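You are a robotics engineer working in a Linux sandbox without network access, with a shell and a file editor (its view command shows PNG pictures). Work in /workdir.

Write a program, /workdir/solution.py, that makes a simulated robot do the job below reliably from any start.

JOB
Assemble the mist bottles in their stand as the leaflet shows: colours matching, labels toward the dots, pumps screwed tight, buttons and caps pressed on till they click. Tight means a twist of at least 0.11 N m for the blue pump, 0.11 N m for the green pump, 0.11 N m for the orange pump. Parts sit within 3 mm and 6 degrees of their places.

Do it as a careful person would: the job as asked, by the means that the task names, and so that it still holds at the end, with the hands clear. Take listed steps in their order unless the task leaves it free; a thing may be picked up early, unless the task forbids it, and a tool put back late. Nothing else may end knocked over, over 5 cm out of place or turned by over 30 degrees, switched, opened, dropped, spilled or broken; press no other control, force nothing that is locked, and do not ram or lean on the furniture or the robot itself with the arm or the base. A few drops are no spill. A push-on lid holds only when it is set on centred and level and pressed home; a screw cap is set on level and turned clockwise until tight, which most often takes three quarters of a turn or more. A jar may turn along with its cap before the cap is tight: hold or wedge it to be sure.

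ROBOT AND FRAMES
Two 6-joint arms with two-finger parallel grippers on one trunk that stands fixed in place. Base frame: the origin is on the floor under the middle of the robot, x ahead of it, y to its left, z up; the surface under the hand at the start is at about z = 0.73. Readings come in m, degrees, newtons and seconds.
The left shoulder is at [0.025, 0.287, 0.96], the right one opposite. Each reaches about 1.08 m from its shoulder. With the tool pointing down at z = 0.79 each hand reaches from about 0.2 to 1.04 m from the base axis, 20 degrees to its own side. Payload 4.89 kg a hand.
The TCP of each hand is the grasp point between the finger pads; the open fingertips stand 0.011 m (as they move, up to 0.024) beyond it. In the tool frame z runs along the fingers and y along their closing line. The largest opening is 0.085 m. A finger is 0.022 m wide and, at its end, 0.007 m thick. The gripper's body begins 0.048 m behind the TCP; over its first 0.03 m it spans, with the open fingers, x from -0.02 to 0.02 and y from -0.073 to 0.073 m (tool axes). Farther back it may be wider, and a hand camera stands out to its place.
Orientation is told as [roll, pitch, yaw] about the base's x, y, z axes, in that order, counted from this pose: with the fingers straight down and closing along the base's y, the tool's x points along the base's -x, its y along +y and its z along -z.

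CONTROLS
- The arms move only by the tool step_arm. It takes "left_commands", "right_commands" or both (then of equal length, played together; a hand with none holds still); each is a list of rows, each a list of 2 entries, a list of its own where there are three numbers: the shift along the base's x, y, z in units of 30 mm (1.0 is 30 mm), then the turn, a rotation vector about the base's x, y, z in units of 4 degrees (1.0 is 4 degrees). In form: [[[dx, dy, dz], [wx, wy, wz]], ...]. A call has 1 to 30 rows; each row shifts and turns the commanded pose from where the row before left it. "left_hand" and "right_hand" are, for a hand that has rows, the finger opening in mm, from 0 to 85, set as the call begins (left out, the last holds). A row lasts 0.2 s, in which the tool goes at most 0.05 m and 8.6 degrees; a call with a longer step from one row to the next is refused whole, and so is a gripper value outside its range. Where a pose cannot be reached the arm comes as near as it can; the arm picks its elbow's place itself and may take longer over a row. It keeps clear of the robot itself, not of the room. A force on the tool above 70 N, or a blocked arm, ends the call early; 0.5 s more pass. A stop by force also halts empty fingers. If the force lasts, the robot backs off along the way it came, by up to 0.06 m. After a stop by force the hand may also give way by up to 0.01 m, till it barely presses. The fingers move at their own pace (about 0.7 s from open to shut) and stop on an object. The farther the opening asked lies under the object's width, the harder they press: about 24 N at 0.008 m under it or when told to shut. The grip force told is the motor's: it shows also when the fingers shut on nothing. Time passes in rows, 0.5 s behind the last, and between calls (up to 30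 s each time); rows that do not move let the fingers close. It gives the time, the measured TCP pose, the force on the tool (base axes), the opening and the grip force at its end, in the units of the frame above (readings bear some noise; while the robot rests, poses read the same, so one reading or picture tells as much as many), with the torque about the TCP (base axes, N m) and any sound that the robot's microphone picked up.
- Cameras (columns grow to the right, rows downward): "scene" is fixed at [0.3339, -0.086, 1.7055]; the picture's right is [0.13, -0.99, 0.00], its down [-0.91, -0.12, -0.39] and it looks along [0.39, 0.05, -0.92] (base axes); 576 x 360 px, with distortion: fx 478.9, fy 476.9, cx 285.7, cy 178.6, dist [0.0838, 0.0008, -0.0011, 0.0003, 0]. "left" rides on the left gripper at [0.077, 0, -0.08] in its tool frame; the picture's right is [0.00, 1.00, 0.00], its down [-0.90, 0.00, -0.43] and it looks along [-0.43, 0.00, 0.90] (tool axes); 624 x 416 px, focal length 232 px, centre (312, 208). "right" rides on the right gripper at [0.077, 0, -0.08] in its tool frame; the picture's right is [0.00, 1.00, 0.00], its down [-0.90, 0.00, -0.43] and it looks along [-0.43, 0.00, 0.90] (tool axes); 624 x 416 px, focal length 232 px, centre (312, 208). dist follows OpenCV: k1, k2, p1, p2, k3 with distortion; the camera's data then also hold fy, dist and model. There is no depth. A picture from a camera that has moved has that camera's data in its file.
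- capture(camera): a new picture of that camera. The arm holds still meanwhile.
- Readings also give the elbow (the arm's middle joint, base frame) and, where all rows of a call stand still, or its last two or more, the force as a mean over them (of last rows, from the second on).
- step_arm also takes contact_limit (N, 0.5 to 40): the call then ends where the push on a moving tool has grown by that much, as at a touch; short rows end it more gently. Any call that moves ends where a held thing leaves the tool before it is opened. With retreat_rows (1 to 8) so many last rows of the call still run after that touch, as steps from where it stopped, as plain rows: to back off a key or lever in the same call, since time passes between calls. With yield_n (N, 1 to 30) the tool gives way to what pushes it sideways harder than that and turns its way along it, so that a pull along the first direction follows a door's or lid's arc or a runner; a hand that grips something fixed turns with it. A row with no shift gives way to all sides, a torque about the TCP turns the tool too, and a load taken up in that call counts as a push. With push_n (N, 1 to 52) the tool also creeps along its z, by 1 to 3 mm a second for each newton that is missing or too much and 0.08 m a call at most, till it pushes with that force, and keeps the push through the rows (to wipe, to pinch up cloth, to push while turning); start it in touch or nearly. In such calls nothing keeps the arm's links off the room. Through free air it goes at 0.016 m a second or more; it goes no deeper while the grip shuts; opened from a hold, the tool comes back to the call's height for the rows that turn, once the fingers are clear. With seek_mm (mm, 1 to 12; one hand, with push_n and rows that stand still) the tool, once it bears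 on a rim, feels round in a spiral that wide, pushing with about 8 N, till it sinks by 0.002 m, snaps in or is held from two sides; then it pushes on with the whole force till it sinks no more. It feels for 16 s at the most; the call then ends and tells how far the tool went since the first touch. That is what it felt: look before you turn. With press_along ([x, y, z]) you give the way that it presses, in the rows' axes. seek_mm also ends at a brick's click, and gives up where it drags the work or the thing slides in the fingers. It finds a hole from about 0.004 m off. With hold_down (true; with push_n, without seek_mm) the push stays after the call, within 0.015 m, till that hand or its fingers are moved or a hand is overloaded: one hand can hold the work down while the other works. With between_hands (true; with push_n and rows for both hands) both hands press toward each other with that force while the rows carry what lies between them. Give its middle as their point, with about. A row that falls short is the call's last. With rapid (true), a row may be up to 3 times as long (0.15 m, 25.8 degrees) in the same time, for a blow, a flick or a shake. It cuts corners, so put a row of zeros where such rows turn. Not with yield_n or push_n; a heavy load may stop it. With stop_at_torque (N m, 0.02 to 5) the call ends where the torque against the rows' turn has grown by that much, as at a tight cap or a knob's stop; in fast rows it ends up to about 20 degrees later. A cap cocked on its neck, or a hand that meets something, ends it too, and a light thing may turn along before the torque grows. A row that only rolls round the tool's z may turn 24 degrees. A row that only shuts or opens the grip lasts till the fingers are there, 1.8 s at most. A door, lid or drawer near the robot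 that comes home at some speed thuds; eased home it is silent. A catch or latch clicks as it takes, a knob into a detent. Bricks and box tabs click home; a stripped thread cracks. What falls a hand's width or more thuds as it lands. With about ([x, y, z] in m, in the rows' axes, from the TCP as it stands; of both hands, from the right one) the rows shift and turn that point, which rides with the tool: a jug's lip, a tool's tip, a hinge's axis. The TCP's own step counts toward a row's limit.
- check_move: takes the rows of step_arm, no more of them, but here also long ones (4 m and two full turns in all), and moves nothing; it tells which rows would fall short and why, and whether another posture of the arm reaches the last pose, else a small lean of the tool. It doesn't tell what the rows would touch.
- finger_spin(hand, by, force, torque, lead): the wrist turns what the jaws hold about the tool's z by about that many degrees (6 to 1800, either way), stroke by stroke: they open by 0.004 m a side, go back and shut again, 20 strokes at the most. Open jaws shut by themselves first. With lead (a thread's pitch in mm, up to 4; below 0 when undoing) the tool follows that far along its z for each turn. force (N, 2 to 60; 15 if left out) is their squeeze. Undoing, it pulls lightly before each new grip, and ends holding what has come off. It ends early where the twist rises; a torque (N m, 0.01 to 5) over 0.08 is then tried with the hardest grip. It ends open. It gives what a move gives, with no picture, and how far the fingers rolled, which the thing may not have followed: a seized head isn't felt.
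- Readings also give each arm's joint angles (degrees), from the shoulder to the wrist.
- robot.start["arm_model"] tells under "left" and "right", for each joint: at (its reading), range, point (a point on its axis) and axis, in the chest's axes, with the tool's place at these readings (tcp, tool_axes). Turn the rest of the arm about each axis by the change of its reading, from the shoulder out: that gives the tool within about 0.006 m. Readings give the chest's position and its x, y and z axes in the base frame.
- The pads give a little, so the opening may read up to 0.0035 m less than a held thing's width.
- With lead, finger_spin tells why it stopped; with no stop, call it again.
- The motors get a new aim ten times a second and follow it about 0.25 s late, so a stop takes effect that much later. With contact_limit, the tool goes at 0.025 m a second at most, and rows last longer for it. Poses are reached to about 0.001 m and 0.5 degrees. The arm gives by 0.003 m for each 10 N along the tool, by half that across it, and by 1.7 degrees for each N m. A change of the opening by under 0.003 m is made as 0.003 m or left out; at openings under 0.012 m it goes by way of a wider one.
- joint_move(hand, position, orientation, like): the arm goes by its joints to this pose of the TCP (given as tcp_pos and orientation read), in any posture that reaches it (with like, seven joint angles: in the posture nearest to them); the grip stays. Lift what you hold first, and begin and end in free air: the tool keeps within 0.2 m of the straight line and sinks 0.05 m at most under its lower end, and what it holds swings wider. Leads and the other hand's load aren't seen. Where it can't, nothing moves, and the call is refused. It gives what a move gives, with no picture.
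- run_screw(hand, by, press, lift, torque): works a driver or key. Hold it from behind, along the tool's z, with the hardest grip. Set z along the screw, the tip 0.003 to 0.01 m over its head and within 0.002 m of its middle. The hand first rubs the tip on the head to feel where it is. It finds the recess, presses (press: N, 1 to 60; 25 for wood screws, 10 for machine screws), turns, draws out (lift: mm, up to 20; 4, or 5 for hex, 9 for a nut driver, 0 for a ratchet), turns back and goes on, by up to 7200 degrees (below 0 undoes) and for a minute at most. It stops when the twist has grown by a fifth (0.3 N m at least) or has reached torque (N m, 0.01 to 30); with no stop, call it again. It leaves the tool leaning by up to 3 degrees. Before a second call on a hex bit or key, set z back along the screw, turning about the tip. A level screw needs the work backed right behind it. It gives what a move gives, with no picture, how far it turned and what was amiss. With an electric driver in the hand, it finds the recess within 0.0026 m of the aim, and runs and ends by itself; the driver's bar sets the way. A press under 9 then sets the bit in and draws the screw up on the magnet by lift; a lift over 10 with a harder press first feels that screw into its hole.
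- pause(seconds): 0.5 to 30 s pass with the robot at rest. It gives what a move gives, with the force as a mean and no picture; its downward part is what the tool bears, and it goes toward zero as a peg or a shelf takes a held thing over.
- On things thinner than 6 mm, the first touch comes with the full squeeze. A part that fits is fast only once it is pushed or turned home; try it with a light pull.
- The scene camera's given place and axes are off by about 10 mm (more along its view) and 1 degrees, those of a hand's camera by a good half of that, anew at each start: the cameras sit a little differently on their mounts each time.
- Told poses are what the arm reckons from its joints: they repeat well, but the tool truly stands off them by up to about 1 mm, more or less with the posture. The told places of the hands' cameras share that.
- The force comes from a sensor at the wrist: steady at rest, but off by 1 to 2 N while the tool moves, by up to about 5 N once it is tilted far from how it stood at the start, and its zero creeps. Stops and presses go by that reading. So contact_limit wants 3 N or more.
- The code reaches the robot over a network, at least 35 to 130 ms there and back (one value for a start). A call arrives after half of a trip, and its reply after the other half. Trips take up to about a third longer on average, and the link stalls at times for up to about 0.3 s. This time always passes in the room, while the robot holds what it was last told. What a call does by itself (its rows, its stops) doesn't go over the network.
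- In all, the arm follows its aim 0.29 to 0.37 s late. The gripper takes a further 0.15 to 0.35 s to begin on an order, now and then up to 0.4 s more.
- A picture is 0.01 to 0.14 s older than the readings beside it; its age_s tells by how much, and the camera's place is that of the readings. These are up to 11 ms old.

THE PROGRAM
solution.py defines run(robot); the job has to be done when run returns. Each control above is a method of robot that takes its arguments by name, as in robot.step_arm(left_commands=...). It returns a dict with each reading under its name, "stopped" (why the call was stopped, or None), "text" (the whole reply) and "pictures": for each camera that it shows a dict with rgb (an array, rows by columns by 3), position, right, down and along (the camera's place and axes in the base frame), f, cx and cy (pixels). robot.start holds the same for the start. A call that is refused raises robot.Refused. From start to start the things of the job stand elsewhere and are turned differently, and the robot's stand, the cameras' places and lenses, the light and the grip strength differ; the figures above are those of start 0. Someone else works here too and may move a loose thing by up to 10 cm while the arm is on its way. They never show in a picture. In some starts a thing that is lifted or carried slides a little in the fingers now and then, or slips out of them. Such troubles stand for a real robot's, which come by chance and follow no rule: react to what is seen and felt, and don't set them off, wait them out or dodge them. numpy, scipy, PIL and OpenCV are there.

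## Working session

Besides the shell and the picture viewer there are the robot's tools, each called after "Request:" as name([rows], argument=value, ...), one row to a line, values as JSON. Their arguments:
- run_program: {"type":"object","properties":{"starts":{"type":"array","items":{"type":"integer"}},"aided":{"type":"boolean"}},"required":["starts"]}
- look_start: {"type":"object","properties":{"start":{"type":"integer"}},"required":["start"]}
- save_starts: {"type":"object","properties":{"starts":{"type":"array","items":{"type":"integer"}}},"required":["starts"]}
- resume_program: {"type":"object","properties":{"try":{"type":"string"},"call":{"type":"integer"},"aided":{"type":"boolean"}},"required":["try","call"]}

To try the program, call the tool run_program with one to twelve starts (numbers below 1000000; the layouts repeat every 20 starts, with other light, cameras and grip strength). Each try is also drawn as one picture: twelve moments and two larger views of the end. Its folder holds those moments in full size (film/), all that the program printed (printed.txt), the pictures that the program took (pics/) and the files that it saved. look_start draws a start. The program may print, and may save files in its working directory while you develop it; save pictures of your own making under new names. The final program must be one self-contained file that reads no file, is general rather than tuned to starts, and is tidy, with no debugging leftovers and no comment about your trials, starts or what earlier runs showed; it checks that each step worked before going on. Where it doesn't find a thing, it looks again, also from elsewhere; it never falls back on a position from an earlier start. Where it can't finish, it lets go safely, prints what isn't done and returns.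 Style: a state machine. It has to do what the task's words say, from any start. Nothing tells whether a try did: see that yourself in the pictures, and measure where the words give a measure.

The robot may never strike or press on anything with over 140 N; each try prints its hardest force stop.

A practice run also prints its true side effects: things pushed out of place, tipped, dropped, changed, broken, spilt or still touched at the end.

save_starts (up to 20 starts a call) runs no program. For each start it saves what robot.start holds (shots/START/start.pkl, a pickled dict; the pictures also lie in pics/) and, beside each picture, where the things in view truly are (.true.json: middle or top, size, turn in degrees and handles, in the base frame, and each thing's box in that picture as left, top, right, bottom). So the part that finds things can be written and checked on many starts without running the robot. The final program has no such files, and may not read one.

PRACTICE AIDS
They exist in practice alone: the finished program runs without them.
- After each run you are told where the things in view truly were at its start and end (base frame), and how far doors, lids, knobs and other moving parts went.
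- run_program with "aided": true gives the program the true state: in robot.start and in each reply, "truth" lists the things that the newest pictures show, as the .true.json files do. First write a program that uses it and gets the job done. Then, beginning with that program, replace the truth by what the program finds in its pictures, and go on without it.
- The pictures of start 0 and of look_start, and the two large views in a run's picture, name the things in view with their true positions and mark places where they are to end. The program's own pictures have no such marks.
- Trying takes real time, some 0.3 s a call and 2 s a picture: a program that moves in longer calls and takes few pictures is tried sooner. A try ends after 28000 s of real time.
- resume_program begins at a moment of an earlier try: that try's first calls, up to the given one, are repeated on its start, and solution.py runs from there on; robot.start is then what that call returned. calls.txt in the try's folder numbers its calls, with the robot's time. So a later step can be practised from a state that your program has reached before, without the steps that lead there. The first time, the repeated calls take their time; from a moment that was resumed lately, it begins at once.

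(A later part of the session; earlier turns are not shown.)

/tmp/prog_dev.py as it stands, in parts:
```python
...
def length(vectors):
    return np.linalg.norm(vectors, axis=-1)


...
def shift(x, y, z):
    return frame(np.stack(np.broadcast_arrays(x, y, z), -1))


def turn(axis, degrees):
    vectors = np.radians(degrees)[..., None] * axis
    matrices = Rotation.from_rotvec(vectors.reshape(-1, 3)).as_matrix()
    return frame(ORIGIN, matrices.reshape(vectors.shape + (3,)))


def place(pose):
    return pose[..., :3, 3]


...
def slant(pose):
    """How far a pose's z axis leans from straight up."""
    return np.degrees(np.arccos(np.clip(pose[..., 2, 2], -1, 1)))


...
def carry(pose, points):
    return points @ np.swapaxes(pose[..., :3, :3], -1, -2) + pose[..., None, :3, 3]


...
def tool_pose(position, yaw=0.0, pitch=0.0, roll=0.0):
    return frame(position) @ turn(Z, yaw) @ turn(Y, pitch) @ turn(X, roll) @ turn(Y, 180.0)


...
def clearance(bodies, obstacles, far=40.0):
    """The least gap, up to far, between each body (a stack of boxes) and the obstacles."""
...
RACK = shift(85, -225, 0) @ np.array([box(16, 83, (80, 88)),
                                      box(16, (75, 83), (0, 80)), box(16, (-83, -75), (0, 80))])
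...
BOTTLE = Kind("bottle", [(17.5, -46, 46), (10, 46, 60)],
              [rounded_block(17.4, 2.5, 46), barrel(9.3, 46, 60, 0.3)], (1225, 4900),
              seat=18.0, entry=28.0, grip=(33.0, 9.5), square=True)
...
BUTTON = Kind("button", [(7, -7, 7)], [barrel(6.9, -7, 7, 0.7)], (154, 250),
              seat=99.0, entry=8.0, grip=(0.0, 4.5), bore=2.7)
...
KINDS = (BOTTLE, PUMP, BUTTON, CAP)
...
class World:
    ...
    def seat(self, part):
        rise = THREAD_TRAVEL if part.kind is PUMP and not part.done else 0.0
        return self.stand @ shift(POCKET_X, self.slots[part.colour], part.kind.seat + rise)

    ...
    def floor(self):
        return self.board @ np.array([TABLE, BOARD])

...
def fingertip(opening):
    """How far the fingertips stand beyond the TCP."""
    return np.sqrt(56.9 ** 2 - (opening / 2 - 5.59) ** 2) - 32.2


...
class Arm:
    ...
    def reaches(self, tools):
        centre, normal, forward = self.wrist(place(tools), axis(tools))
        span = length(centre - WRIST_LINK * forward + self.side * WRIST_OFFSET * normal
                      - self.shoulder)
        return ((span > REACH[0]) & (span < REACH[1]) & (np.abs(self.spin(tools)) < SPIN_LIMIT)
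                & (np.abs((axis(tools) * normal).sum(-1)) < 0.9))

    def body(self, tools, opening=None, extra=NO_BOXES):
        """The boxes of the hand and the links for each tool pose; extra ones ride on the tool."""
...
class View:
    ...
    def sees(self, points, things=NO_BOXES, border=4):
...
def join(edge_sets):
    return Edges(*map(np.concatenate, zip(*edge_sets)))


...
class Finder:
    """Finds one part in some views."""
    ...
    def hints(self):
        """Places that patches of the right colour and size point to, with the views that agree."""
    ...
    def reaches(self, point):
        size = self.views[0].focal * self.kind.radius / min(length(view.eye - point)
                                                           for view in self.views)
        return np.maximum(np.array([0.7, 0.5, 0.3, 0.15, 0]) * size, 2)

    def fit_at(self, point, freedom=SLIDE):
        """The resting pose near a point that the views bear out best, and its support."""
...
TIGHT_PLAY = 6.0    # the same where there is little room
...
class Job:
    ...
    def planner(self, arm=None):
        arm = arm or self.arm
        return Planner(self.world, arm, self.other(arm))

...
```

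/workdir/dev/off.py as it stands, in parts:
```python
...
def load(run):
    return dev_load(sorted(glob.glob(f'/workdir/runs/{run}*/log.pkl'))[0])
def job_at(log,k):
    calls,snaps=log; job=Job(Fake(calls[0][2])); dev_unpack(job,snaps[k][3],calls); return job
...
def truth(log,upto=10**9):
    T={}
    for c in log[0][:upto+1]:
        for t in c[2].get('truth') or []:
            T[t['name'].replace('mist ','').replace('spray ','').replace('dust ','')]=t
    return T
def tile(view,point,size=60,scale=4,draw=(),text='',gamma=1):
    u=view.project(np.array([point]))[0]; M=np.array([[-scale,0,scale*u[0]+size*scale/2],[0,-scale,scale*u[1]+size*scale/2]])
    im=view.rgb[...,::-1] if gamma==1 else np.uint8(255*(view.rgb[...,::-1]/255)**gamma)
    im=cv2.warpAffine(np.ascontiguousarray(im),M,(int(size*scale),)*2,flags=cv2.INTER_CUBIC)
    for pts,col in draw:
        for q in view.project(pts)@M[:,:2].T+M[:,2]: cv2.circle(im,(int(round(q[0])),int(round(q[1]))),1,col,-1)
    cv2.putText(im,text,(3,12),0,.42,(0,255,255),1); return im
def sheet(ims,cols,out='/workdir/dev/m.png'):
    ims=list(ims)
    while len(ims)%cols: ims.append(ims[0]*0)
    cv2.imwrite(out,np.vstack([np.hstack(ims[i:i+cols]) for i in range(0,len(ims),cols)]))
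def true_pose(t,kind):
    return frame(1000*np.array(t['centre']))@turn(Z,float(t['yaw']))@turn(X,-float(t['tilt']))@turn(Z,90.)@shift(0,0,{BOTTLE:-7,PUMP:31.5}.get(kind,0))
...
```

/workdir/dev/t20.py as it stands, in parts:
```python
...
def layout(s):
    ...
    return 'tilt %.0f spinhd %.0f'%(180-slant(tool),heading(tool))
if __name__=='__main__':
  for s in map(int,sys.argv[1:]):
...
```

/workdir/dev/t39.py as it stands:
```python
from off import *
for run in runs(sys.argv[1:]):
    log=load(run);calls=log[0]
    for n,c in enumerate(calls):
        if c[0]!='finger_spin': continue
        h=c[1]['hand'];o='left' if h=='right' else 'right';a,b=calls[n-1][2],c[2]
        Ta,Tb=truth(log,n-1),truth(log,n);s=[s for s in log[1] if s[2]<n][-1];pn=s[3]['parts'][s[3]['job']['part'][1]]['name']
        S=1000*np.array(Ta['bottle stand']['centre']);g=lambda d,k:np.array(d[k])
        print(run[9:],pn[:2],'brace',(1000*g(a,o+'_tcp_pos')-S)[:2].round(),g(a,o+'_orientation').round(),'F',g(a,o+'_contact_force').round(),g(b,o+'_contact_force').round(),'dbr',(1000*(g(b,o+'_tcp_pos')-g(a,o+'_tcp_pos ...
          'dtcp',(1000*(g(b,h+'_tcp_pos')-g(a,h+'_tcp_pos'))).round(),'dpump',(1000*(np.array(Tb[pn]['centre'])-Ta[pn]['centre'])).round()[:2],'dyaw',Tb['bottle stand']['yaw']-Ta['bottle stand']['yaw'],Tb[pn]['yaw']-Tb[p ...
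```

```bash
cd /workdir/dev; grep -n "" ../runs/016_start3/notes.txt | sed -n '/^[0-9]*:\[4[2-6][0-9]\]/,$p' | head -60 | cut -c1-230; python t39.py 016 | cut -c1-220
```

```text
278:[420] t=1032 real=1223 cpu=105 SET_DOWN blue cap right
279:    [421] load 0.68 0.75 [ 0.73  0.   -1.39]
280:    [423] load 0.75 0.75 [-0.31  0.   -0.06]
281:    [426] set down 0.0
282:[428] t=1046 real=1235 cpu=105 LOOK blue cap right
283:    [430] look [ 603.75 -231.19  756.17] 0.0 0.84 1.0
284:[430] t=1048 real=1237 cpu=106 LOOK blue cap right
285:    [432] look [ 604.05 -231.15  755.85] 0.0 0.88 2.0
286:[432] t=1054 real=1240 cpu=106 PLAN blue cap right
287:[432] t=1054 real=1241 cpu=106 PICK blue cap right
288:    [434] before [-0.18 -0.21  0.  ] 0.0 0.77
289:[439] t=1065 real=1247 cpu=107 FIT blue cap right
290:    [441] load 0.28 0.35 [0.42 0.   6.22]
291:    [441] stand [0.28 0.3  0.03] 0.85
292:    [442] TRUE aim error [-1. -1.] z err -15.06 tilt 0 yaw 179.0 -92.0 stand err [-0.5  -0.54  0.06]
293:    [444] lowered 18.54 [ 0.1 -0.1  1.2] False
294:    [445] call step_arm snap stopped in row 5 (right hand): it sank and bears again, or is held from two sides; the commanded pose is now the measured one
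295:    [445] sought stopped in row 5 (right hand): it sank and bears again, or is held from two sides; the commanded pose is now the measured one
296:    [446] lowered 17.64 [ 0.6 -0.9  1.4] True
297:    [446] SETBACK the blue cap does not go in
298:[446] t=1084 real=1268 cpu=107 RECOVER blue cap right
299:[448] t=1086 real=1271 cpu=107 SET_DOWN blue cap right
300:    [449] load 0.26 0.33 [0.6  0.   6.27]
301:    [450] call step_arm None stopped in row 15 (right hand): the force on the tool passed its limit at 70 N (the readings are from after the stop); the commanded pose is now the measured one
302:    [450] SETBACK the right arm was stopped: stopped in row 15 (right hand): the force on the tool passed its limit at 70 N (the readings are from after the stop); the commanded pose is now the measured one
303:[450] t=1090 real=1278 cpu=107 RECOVER blue cap right
304:[451] t=1091 real=1279 cpu=107 SET_DOWN blue cap right
305:    [452] load 0.44 0.49 [-0.54 -0.   -3.42]
306:    [453] call step_arm None stopped in row 3 (right hand): the force on the tool passed its limit at 78 N (the readings are from after the stop); the commanded pose is now the measured one
307:    [453] SETBACK the right arm was stopped: stopped in row 3 (right hand): the force on the tool passed its limit at 78 N (the readings are from after the stop); the commanded pose is now the measured one
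308:[453] t=1092 real=1281 cpu=108 RECOVER blue cap right
309:[454] t=1093 real=1283 cpu=108 SET_DOWN blue cap right
310:    [455] load 0.43 0.44 [-0.59  0.   -3.45]
311:    [456] call step_arm pop stopped in row 3 (right hand): the force on the tool passed its limit at 103 N (the readings are from after the stop); the commanded pose is now the measured one
312:    [456] SETBACK the right arm was stopped: stopped in row 3 (right hand): the force on the tool passed its limit at 103 N (the readings are from after the stop); the commanded pose is now the measured one
313:[456] t=1095 real=1285 cpu=108 RECOVER blue cap right
314:[457] t=1096 real=1286 cpu=108 SET_DOWN blue cap right
315:    [458] load 0.41 0.42 [-0.16  0.   -2.83]
316:    [459] call step_arm None stopped in row 3 (right hand): the force on the tool passed its limit at 77 N (the readings are from after the stop); the commanded pose is now the measured one
317:    [459] SETBACK the right arm was stopped: stopped in row 3 (right hand): the force on the tool passed its limit at 77 N (the readings are from after the stop); the commanded pose is now the measured one
318:[459] t=1097 real=1289 cpu=108 RECOVER blue cap right
319:[460] t=1098 real=1290 cpu=108 SET_DOWN blue cap right
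320:    [461] load 0.39 0.45 [-1.06  0.   -3.8 ]
321:    [462] call step_arm None stopped in row 3 (right hand): the force on the tool passed its limit at 103 N (the readings are from after the stop); the commanded pose is now the measured one
322:    [462] SETBACK the right arm was stopped: stopped in row 3 (right hand): the force on the tool passed its limit at 103 N (the readings are from after the stop); the commanded pose is now the measured one
323:[462] t=1100 real=1294 cpu=108 RECOVER blue cap right
324:[463] t=1100 real=1296 cpu=108 SET_DOWN blue cap right
325:    [464] load 0.41 0.46 [-0.31  0.   -3.72]
326:    [465] call step_arm None stopped in row 3 (right hand): the force on the tool passed its limit at 78 N (the readings are from after the stop); the commanded pose is now the measured one
327:    [465] SETBACK the right arm was stopped: stopped in row 3 (right hand): the force on the tool passed its limit at 78 N (the readings are from after the stop); the commanded pose is now the measured one
328:[465] t=1102 real=1300 cpu=109 RECOVER blue cap right
329:[466] t=1103 real=1302 cpu=109 SET_DOWN blue cap right
330:    [467] load 0.41 0.44 [-0.36  0.   -3.37]
331:    [468] call step_arm None stopped in row 3 (right hand): the force on the tool passed its limit at 78 N (the readings are from after the stop); the commanded pose is now the measured one
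332:    [468] SETBACK the right arm was stopped: stopped in row 3 (right hand): the force on the tool passed its limit at 78 N (the readings are from after the stop); the commanded pose is now the measured one
333:[468] t=1104 real=1307 cpu=109 RECOVER blue cap right
334:[469] t=1105 real=1309 cpu=109 SET_DOWN blue cap right
335:    [470] load 0.4 0.42 [-0.23  0.   -3.34]
336:    [471] call step_arm None stopped in row 3 (right hand): the force on the tool passed its limit at 98 N (the readings are from after the stop); the commanded pose is now the measured one
337:    [471] SETBACK the right arm was stopped: stopped in row 3 (right hand): the force on the tool passed its limit at 98 N (the readings are from after the stop); the commanded pose is now the measured one
1 gr brace [-47.  77.] [ -0. -56.   0.] F [ 2.  3. 15.] [ 5.  2. 15.] dbr [ 0. -0.  0.] dtcp [ 0.  1. -3.] dpump [-4. -2.] dyaw -3.0 -34.0
1 or brace [-42.  80.] [ -0. -56.  -2.] F [ 5.  2. 14.] [ 4.  2. 16.] dbr [-0. -0.  0.] dtcp [-0. -1. -5.] dpump [-4. -1.] dyaw -1.0 -29.0
1 bl brace [-50. -60.] [ -0. -56.  -3.] F [ 2.  2. 15.] [ 3.  2. 15.] dbr [0. 0. 0.] dtcp [-2.  0. -4.] dpump [0. 0.] dyaw -1.0 19.0
10 gr brace [-45.  78.] [ -0. -56.  -0.] F [ 0.  2. 17.] [ 0.  1. 15.] dbr [-0. -0.  0.] dtcp [ 1. -1. -4.] dpump [-1. -1.] dyaw -1.0 -27.0
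10 or brace [-45.  64.] [ -0. -56.  -1.] F [ 0.  2. 15.] [ 1.  1. 14.] dbr [ 0. -0.  0.] dtcp [-2.  0. -5.] dpump [0. 0.] dyaw 0.0 -25.0
10 bl brace [-46. -61.] [ -0. -56.  -1.] F [ 1.  2. 13.] [ 1.  2. 15.] dbr [ 0. -0.  0.] dtcp [-1. -1. -4.] dpump [-1.  0.] dyaw 0.0 22.0
11 or brace [-46.  62.] [ -0. -56.  -0.] F [-0.  0. 14.] [-1.  0. 16.] dbr [-0. -0. -0.] dtcp [-2. -0. -6.] dpump [-1. -1.] dyaw 0.0 -38.0
11 bl brace [-46. -62.] [ -0. -56.  -0.] F [-2.  1. 15.] [-1. -0. 15.] dbr [-0. -0.  0.] dtcp [-0. -1. -4.] dpump [1. 0.] dyaw 0.0 17.0
12 gr brace [-48.  77.] [  0. -56.   0.] F [ 2.  2. 15.] [ 1.  1. 14.] dbr [-0. -0.  0.] dtcp [-1.  1. -5.] dpump [-1.  0.] dyaw 0.0 204.0
12 or brace [-47.  61.] [  0. -56.   0.] F [ 1.  2. 13.] [ 1.  2. 16.] dbr [ 0. -0.  0.] dtcp [-0.  0. -4.] dpump [-1.  0.] dyaw 0.0 -27.0
12 bl brace [-48. -63.] [  0. -56.   0.] F [-0. -1. 16.] [ 0. -1. 16.] dbr [0. 0. 0.] dtcp [-0. -1. -4.] dpump [1. 0.] dyaw 0.0 17.0
16 gr brace [-45.  76.] [ -0. -56.   0.] F [-1.  1. 14.] [-2.  0. 16.] dbr [-0. -0.  0.] dtcp [-0. -1. -4.] dpump [-2. -2.] dyaw -2.0 -30.0
16 or brace [-44.  79.] [ -0. -56.  -0.] F [-1.  0. 14.] [-2. -0. 14.] dbr [-0. -0.  0.] dtcp [-2. -0. -4.] dpump [-1.  0.] dyaw -1.0 -27.0
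16 bl brace [-46. -61.] [ -0. -56.  -1.] F [-1.  2. 15.] [-1.  1. 15.] dbr [ 0. -0.  0.] dtcp [-1. -0. -4.] dpump [0. 0.] dyaw 0.0 19.0
18 gr brace [-47.  77.] [  0. -55.   0.] F [-1.  3. 15.] [-1.  2. 15.] dbr [ 0. -0.  0.] dtcp [ 0. -1. -4.] dpump [-3. -1.] dyaw -2.0 -30.0
18 or brace [-44.  78.] [ -0. -56.  -1.] F [ 0.  1. 15.] [-0.  1. 14.] dbr [-0. -0.  0.] dtcp [-1.  0. -3.] dpump [-3. -1.] dyaw -1.0 -26.0
18 bl brace [-49. -59.] [ -0. -56.  -2.] F [ 0.  2. 15.] [ 0.  1. 15.] dbr [ 0. -0.  0.] dtcp [-0. -0. -3.] dpump [1. 0.] dyaw 0.0 15.0
19 gr brace [-47.  78.] [  0. -56.  -0.] F [-0.  0. 14.] [-1.  0. 16.] dbr [ 0. -0.  0.] dtcp [ 1.  1. -4.] dpump [0. 0.] dyaw 0.0 -31.0
19 or brace [-45.  77.] [  0. -55.  -0.] F [-0.  1. 16.] [-1.  1. 16.] dbr [-0. -0.  0.] dtcp [-1.  1. -3.] dpump [-3. -1.] dyaw -2.0 -29.0
19 bl brace [-48. -61.] [  0. -55.  -1.] F [-0.  1. 14.] [-0.  1. 16.] dbr [-0. -0. -0.] dtcp [-0.  0. -5.] dpump [0. 0.] dyaw 0.0 2.0
3 gr brace [-47.  76.] [ -0. -56.   0.] F [ 0.  1. 16.] [-0.  1. 16.] dbr [-0. -0.  0.] dtcp [ 0. -1. -5.] dpump [-3. -1.] dyaw -2.0 -28.0
3 or brace [-44.  64.] [ -0. -56.  -2.] F [ 1.  2. 14.] [ 0.  1. 15.] dbr [ 0. -0.  0.] dtcp [ 0. -1. -3.] dpump [ 0. -1.] dyaw 0.0 -40.0
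3 bl brace [-48. -61.] [ -0. -56.  -2.] F [-0.  2. 15.] [ 0.  1. 15.] dbr [ 0. -0.  0.] dtcp [-0.  0. -4.] dpump [0. 0.] dyaw 0.0 8.0
5 gr brace [-47.  76.] [  0. -56.   0.] F [-5.  3. 14.] [-5.  2. 16.] dbr [ 0. -0. -0.] dtcp [-0. -1. -5.] dpump [ 1. -1.] dyaw 0.0 -32.0
5 or brace [-46.  62.] [ -0. -56.  -0.] F [-2.  2. 16.] [-5.  3. 15.] dbr [-0. -0.  0.] dtcp [-0. -1. -3.] dpump [ 0. -1.] dyaw -1.0 -34.0
5 bl brace [-47. -62.] [  0. -56.  -1.] F [-2.  3. 15.] [-1.  2. 15.] dbr [-0. -0.  0.] dtcp [-1. -1. -4.] dpump [0. 0.] dyaw 0.0 4.0
6 gr brace [-48.  77.] [ -0. -56.   1.] F [-2.  3. 16.] [-3.  2. 15.] dbr [0. 0. 0.] dtcp [ 1.  0. -3.] dpump [1. 0.] dyaw 0.0 -30.0
6 or brace [-46.  62.] [ -0. -56.   1.] F [-2.  4. 16.] [-2.  3. 15.] dbr [ 0. -0.  0.] dtcp [ 1.  0. -5.] dpump [1. 0.] dyaw 0.0 -39.0
6 bl brace [-45. -62.] [ -0. -56.   0.] F [-1.  3. 15.] [-1.  2. 16.] dbr [ 0. -0. -0.] dtcp [-1. -0. -3.] dpump [0. 0.] dyaw 0.0 19.0
7 gr brace [-47.  77.] [ -0. -56.   0.] F [ 1. -0. 14.] [ 0. -0. 16.] dbr [-0. -0.  0.] dtcp [-0.  0. -4.] dpump [0. 0.] dyaw 0.0 -33.0
7 or brace [-47.  60.] [ -0. -56.   0.] F [-0.  0. 15.] [-0.  0. 15.] dbr [ 0. -0.  0.] dtcp [-1. -0. -5.] dpump [0. 0.] dyaw 0.0 -25.0
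7 bl brace [-45. -63.] [ -0. -56.   0.] F [-0.  1. 16.] [ 0.  0. 15.] dbr [ 0. -0.  0.] dtcp [-1.  1. -4.] dpump [0. 0.] dyaw 0.0 15.0
8 gr brace [-46.  77.] [ -0. -56.   0.] F [-1.  2. 14.] [-1.  2. 16.] dbr [ 0. -0.  0.] dtcp [-1. -1. -4.] dpump [-3. -2.] dyaw -2.0 -32.0
8 or brace [-42.  79.] [ -0. -56.  -2.] F [-1.  3. 14.] [-1.  2. 14.] dbr [-0. -0.  0.] dtcp [-0. -1. -4.] dpump [-4.  0.] dyaw -1.0 -30.0
8 bl brace [-50. -60.] [ -0. -56.  -3.] F [-1.  4. 15.] [-1.  2. 15.] dbr [ 0. -0.  0.] dtcp [ 0. -1. -4.] dpump [ 0. -1.] dyaw 0.0 12.0
```

```bash
cd /workdir/dev; cat > t40.py <<'E'
# grasps under the rack
from t20 import *
import multiprocessing as mp
def one(a):
    kind,lying,x,y=a
    job=layout(10);w=job.world
    p=[q for q in w.parts if q.kind is KINDS[kind] and q.colour=='orange'][0]
    for q in w.parts:
        if q is not p: q.mounted=q.done=True;q.pose=w.seat(q) if KINDS.index(q.kind)<=kind and not(q.colour=='orange' and q.kind is p.kind) else None
        if q is not p and q.pose is None: q.attempts=99
    p.pose=w.board@shift(85+x,-225+y,p.kind.half_length) if lying is None else w.board@shift(85+x,-225+y,p.kind.radius)@turn(Z,float(lying))@turn(Y,90.)
    p.last_place=place(p.pose);job.arm=job.arms[1];pl=job.planner();pl.play=TIGHT_PLAY
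    plan=pl.plan(p)
    if plan is None and hasattr(pl,'desperate'):
        pl.desperate=True;plan=pl.plan(p);return '-' if plan is None else 'd'
    return '-' if plan is None else 'o'
if __name__=='__main__':
    xs=range(-30,41,10);ys=range(-100,101,10)
    with mp.Pool(4) as pool:
        for kind,lying in eval(sys.argv[1]):
            t0=time.time()
            r=pool.map(one,[(kind,lying,x,y) for x in xs for y in ys]);print(KINDS[kind].name,lying,time.time()-t0)
            for i,x in enumerate(xs): print('%4d'%x,' '.join(r[i*len(ys):(i+1)*len(ys)]))
E
nproc; python t40.py "[(2,None),(3,None)]"
```

```text
2
button None 62.04837226867676
 -30 o o o o o o o o o o o o o o o o o o o o o
 -20 o o o - - o o o o o o o o o o o - - o o o
 -10 o - o - - - o o o o o o o o o - - - o - o
   0 o - o - - - - o o o o o o o - - - - - - o
  10 o - o - - - - o o o o o o o - - - - - - o
  20 o o o - - - o o o o o o o o o - - - o o o
  30 o o o o o o o o o o o o o o o o o o o o o
  40 o o o o o o o o o o o o o o o o o o o o o
cap None 111.5681836605072
 -30 o o o o o o o o o o o o o o o o o o o o o
 -20 o o o o o o o o o o o o o o o o o o o o o
 -10 o o o - - o o o o o o o o o o o - - o o o
   0 o - o - - - o o o o o o o o o - - - o - o
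  10 o o o - - - - o o o o o o o - - - - - o o
  20 o o o - - o o o o o o o o o o - - - o o o
  30 o o o o o o o o o o o o o o o o o o o o o
  40 o o o o o o o o o o o o o o o o o o o o o
```

```bash
cd /workdir/dev; cat > t41.py <<'E'
from t20 import *
from scipy.optimize import differential_evolution as de
job=layout(10);w=job.world;arm=job.arms[1]
rack=w.board@RACK;floor=w.floor()
def test(x,y,kind=BUTTON):
    c=place(w.board@shift(85+x,-225+y,kind.half_length));width=2*kind.radius;op=width+4
    def tools(P):
        yaw,pitch,roll,aside,depth,dz,flip=P
        return tool_pose(c+dz[:,None]*Z,yaw,pitch,0*roll)@turn(Z,roll+180*np.round(flip))@shift(aside,0,depth-fingertip(width))
    def gaps(T):
        b=arm.body(T,op);return clearance(b,rack,15.),clearance(b,floor,15.)
    def f(P):
        T=tools(P);a,b=gaps(T);return -np.minimum(a,3*(b-.8)+2)+100*~arm.reaches(T)
    r=de(f,[(-180,180),(-70,0),(-15,15),(-5,5),(1.5,5),(0,.01),(0,1)],vectorized=True,updating='deferred',popsize=60,maxiter=80,seed=0,polish=False)
    T=tools(r.x[:,None]);b=arm.body(T,op)[0]
    g=[clearance(b[:,None],rack[k:k+1],15.) for k in range(3)]+[clearance(b[:,None],floor,15.)]
    print(x,y,round(-r.fun,1),r.x.round(1),[(int(q.argmin()),round(q.min(),1)) for q in g])
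for x,y in ((9,-46),(0,-40),(0,-50),(-10,-50),(-10,-60),(0,-60),(10,-60),(0,40),(10,50),(0,55),(0,92)): test(x,y)
E
python t41.py
```

```text
9 -46 4.9 [-165.7  -40.8    0.1    4.7    1.5    0.     0.9] [(0, np.float64(4.9)), (0, np.float64(15.0)), (4, np.float64(4.9)), (6, np.float64(1.8))]
0 -40 4.8 [-13.5 -45.7  -0.   -5.    1.5   0.    0.1] [(0, np.float64(4.8)), (0, np.float64(15.0)), (5, np.float64(4.8)), (6, np.float64(1.7))]
0 -50 3.2 [-31.9 -56.8  -0.    5.    1.5   0.    0.6] [(0, np.float64(3.3)), (0, np.float64(15.0)), (7, np.float64(3.3)), (2, np.float64(1.2))]
-10 -50 3.2 [ -2.9 -48.   -2.   -5.    1.5   0.    0.3] [(0, np.float64(15.0)), (0, np.float64(15.0)), (3, np.float64(3.2)), (6, np.float64(1.2))]
-10 -60 0.9 [-55.1 -65.8  -1.3   4.9   1.5   0.    0.8] [(10, np.float64(0.9)), (0, np.float64(7.2)), (6, np.float64(0.9)), (15, np.float64(0.5))]
0 -60 -2.0 [-49.4 -63.1  -2.4   4.1   1.5   0.    0.9] [(10, np.float64(-1.9)), (0, np.float64(10.8)), (7, np.float64(-2.0)), (2, np.float64(-0.4))]
10 -60 -3.7 [-149.8  -42.8    0.     0.6    1.5    0.     0.6] [(0, np.float64(-3.5)), (0, np.float64(15.0)), (3, np.float64(-3.7)), (6, np.float64(-1.1))]
0 40 3.1 [164.6 -43.3  -2.8   4.8   1.5   0.    0.8] [(0, np.float64(3.1)), (9, np.float64(3.2)), (0, np.float64(15.0)), (2, np.float64(1.2))]
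10 50 2.5 [165.2 -40.4  -6.    5.    1.5   0.    0.7] [(0, np.float64(10.6)), (7, np.float64(2.5)), (0, np.float64(15.0)), (2, np.float64(1.0))]
0 55 2.4 [133.4 -65.6  -0.    5.    1.5   0.    0.7] [(0, np.float64(3.1)), (7, np.float64(2.4)), (0, np.float64(12.6)), (2, np.float64(0.9))]
0 92 2.8 [-79.3 -10.2  10.9   5.    1.5   0.    0.4] [(0, np.float64(6.5)), (6, np.float64(2.8)), (0, np.float64(15.0)), (2, np.float64(2.3))]
```

```bash
cd /workdir/dev; head -30 ../runs/016_start11/notes.txt | cut -c1-200; cat > t42.py <<'E'
from off import *
log=load('016_start11');calls,snaps=log
T=truth(log,60)
for k,s in enumerate(snaps[:8]):
    p=[q for q in s[3]['parts'] if q['name']=='green bottle'][0];print(k,s[1],s[2],None if p['pose'] is None else (place(p['pose']),slant(p['pose'])))
k=[k for k,s in enumerate(snaps) if s[1]=='SURVEY'][0]
job=job_at(log,k);w=job.world;p=[q for q in w.parts if q.name=='green bottle'][0];bad=p.pose;p.pose=None
print(T['green bottle'],place(w.board))
f=Finder(w,p,job.views)
for pt,vs in f.hints():
    near=sorted(vs,key=lambda v:length(v.eye-pt))[:3];r=Finder(w,p,near).fit_at(pt);print(pt,len(vs),place(r[0]),slant(r[0]),r[1])
tp=true_pose(T['green bottle'],BOTTLE)
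sheet([tile(v,place(tp),90,3,[(carry(tp,BOTTLE.points),(0,0,255)),(carry(bad,BOTTLE.points),(255,0,0))],str(v.call)) for v in job.views if v.sees(place(tp)[None])[0]],5)
E
python t42.py
```

```text
[0] t=0 real=1 cpu=1 FIND_BOARD  left
[4] t=5 real=44 cpu=11 CALIBRATE  left
    [17] calibrated 7 0.78 [568.76  -0.46 778.04] 0.12 [-3.54 -3.37 -7.23]
    [30] calibrated 7 0.81 [569.18   0.12 777.28] -0.08 [ 4.31 -1.56 -4.4 ]
[30] t=70 real=183 cpu=32 SURVEY  right
[32] t=90 real=196 cpu=33 CHOOSE  right
[32] t=90 real=196 cpu=33 LOOK orange bottle right
    [35] look [463.86  68.86 786.84] 0.0 0.56 0.47
[35] t=100 real=204 cpu=34 LOOK orange bottle left
    [37] look [464.54  69.4  787.18] 0.0 0.64 1.57
[37] t=104 real=208 cpu=35 PLAN orange bottle left
[37] t=104 real=208 cpu=35 PICK orange bottle left
    [40] before [ 0.39 -0.6   0.  ] 2.3 0.71
[45] t=117 real=221 cpu=35 FIT orange bottle left
    [47] load 0.7 0.72 [-0.31 -0.   -0.48]
    [47] stand [-0.09  0.2  -0.12] 0.85
    [48] TRUE aim error [0. 0.] z err 1.08 tilt 1 yaw -89.0 -90.0 stand err [-0.33 -0.26 -0.08]
    [49] lowered 0.0 [-0.1 -0.3  3.2] False
[51] t=129 real=237 cpu=36 CHOOSE orange bottle left
[51] t=129 real=237 cpu=36 LOOK green bottle left
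    [51] SETBACK there is no viewpoint
[51] t=129 real=237 cpu=36 RECOVER green bottle left
[52] t=131 real=238 cpu=36 CHOOSE green bottle left
[52] t=131 real=238 cpu=36 LOOK blue bottle left
    [54] look [694.31 302.31 786.58] 0.0 0.57 0.75
[54] t=135 real=243 cpu=36 LOOK blue bottle left
    [56] look [693.69 303.36 787.21] 0.0 0.58 1.61
[56] t=140 real=248 cpu=38 PLAN blue bottle left
[56] t=140 real=248 cpu=38 PICK blue bottle left
    [59] before [ 0.05 -0.17  0.  ] 4.67 0.75
0 FIND_BOARD 0 None
1 CALIBRATE 4 None
2 SURVEY 30 (array([774.63,  14.02, 759.54]), np.float64(89.99999999999999))
3 CHOOSE 32 (array([774.63,  14.02, 759.54]), np.float64(89.99999999999999))
4 LOOK 32 (array([774.63,  14.02, 759.54]), np.float64(89.99999999999999))
5 LOOK 35 (array([774.63,  14.02, 759.54]), np.float64(89.99999999999999))
6 PLAN 37 (array([774.63,  14.02, 759.54]), np.float64(89.99999999999999))
7 PICK 37 (array([774.63,  14.02, 759.54]), np.float64(89.99999999999999))
{'name': 'green mist bottle', 'centre': [0.746, 0.015, 0.795], 'size': [0.035, 0.035, 0.106], 'yaw': -86.0, 'tilt': 0, 'foot_top_z': [0.742, 0.848]} [614.71  -0.56 742.04]
[732.55  13.73 759.54] 2 [774.63  14.02 759.54] 89.99999999999999 0.5619246226934113
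[808.15  32.75 778.04] 2 [821.85  32.79 776.04] 1.4787793334710982e-06 0.241667848706731
[682.76  10.41 790.04] 1 [692.25   4.9  788.04] 0.0 0.251805037195088
```

View /workdir/dev/m.png

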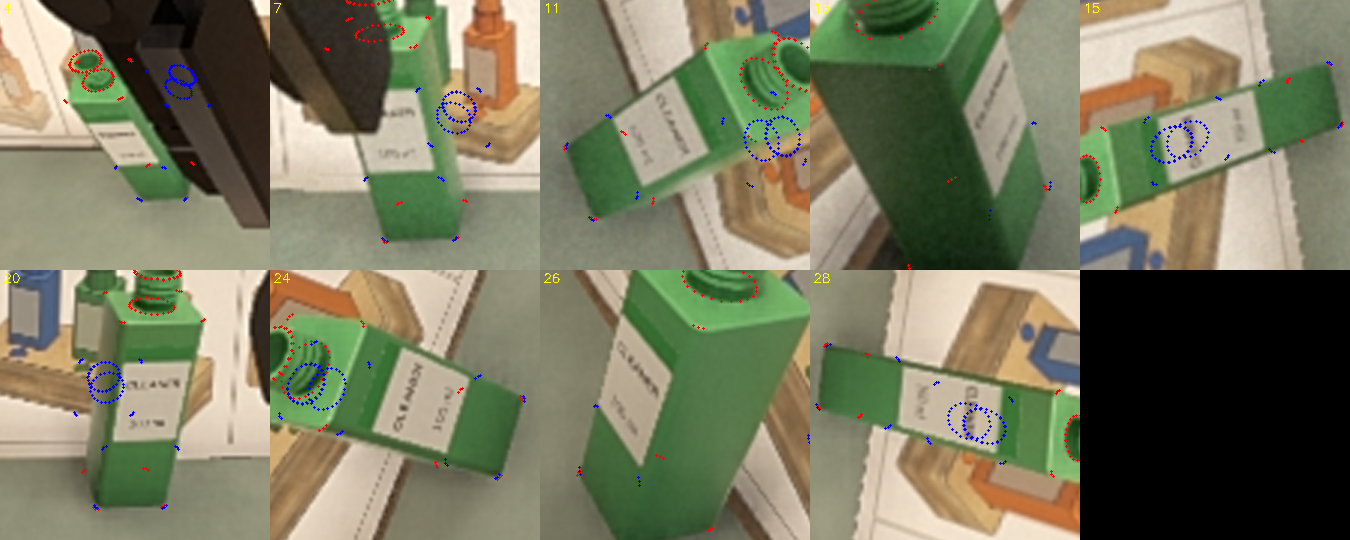

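```bash
cd /workdir/dev; python t37.py; grep -n "no free way" -B12 ../runs/016_start11/notes.txt | head -40 | cut -c1-160; grep -c "no free way" ../runs/016_start*/notes.txt
```

```text
green bottle [774.63  14.02 759.54] left 0 []
0
from [466.61 227.9  788.84] [ 0.43 -0.75 -0.5 ] 39.0 to [ 400. -450. 1030.] [ 0.  0. -1.] 28.0 start reach True gap [15.]
0 0 62 [] 8.4 3 344.0 0.74 39.0
840 0 65 [4 5] -9.7 5 351.0 0.74 39.0
870 0 67 [4 5 6] -15.0 7 355.0 0.74 39.0
900 0 69 [4 5 6] -15.0 8 358.0 0.74 39.0
940 0 72 [4 5 6] -15.0 7 363.0 0.74 39.0
990 0 75 [4 5 6] -15.0 7 368.0 0.74 39.0
900 70 76 [] 5.9 7 318.0 0.74 39.0
870 -30 71 [2 3 4] -15.0 5 375.0 0.75 41.0
174-[181] t=500 real=694 cpu=57 LOOK orange cap right
175-    [183] look [484.33 -42.66 753.89] 90.0 0.83 1.0
176-[183] t=502 real=697 cpu=57 LOOK orange cap right
177-    [186] look [484.77 -43.33 753.06] 90.0 0.82 2.0
178-[186] t=511 real=702 cpu=58 PLAN orange cap right
179-[186] t=511 real=702 cpu=59 PICK orange cap right
180-    [189] before [-0.08  0.21  0.  ] 0.75 0.75
181-[194] t=526 real=713 cpu=59 SET_DOWN orange cap right
182-    [195] load 0.66 0.71 [ 0.2  -0.   -0.55]
183-    [197] load 0.83 0.84 [-0.12 -0.    0.61]
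184-    [200] set down 3.27
185-[202] t=539 real=726 cpu=59 LOOK orange cap right
186:    [202] SETBACK the right arm finds no free way
187-[202] t=539 real=726 cpu=60 RECOVER orange cap right
188-[203] t=540 real=727 cpu=60 CHOOSE orange cap right
189-[203] t=540 real=727 cpu=60 LOOK blue cap right
190-    [203] SETBACK there is no viewpoint
191-[203] t=540 real=728 cpu=60 RECOVER blue cap right
192-[204] t=542 real=728 cpu=60 CHOOSE blue cap right
193-[204] t=542 real=728 cpu=60 LOOK blue cap right
194-    [204] SETBACK there is no viewpoint
195-[204] t=542 real=729 cpu=61 RECOVER blue cap right
196-[205] t=544 real=730 cpu=61 CHOOSE blue cap right
197-[205] t=544 real=730 cpu=61 LOOK orange cap right
198:    [205] SETBACK the right arm finds no free way
199-[205] t=544 real=730 cpu=61 RECOVER orange cap right
200-[206] t=545 real=731 cpu=61 CHOOSE orange cap right
201-[206] t=545 real=731 cpu=61 FINISH orange cap right
202:    [206] SETBACK the right arm finds no free way
../runs/016_start1/notes.txt:0
../runs/016_start10/notes.txt:0
../runs/016_start11/notes.txt:3
../runs/016_start12/notes.txt:0
../runs/016_start16/notes.txt:0
../runs/016_start18/notes.txt:0
../runs/016_start19/notes.txt:0
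../runs/016_start3/notes.txt:0
../runs/016_start5/notes.txt:0
../runs/016_start6/notes.txt:0
../runs/016_start7/notes.txt:0
../runs/016_start8/notes.txt:0
```

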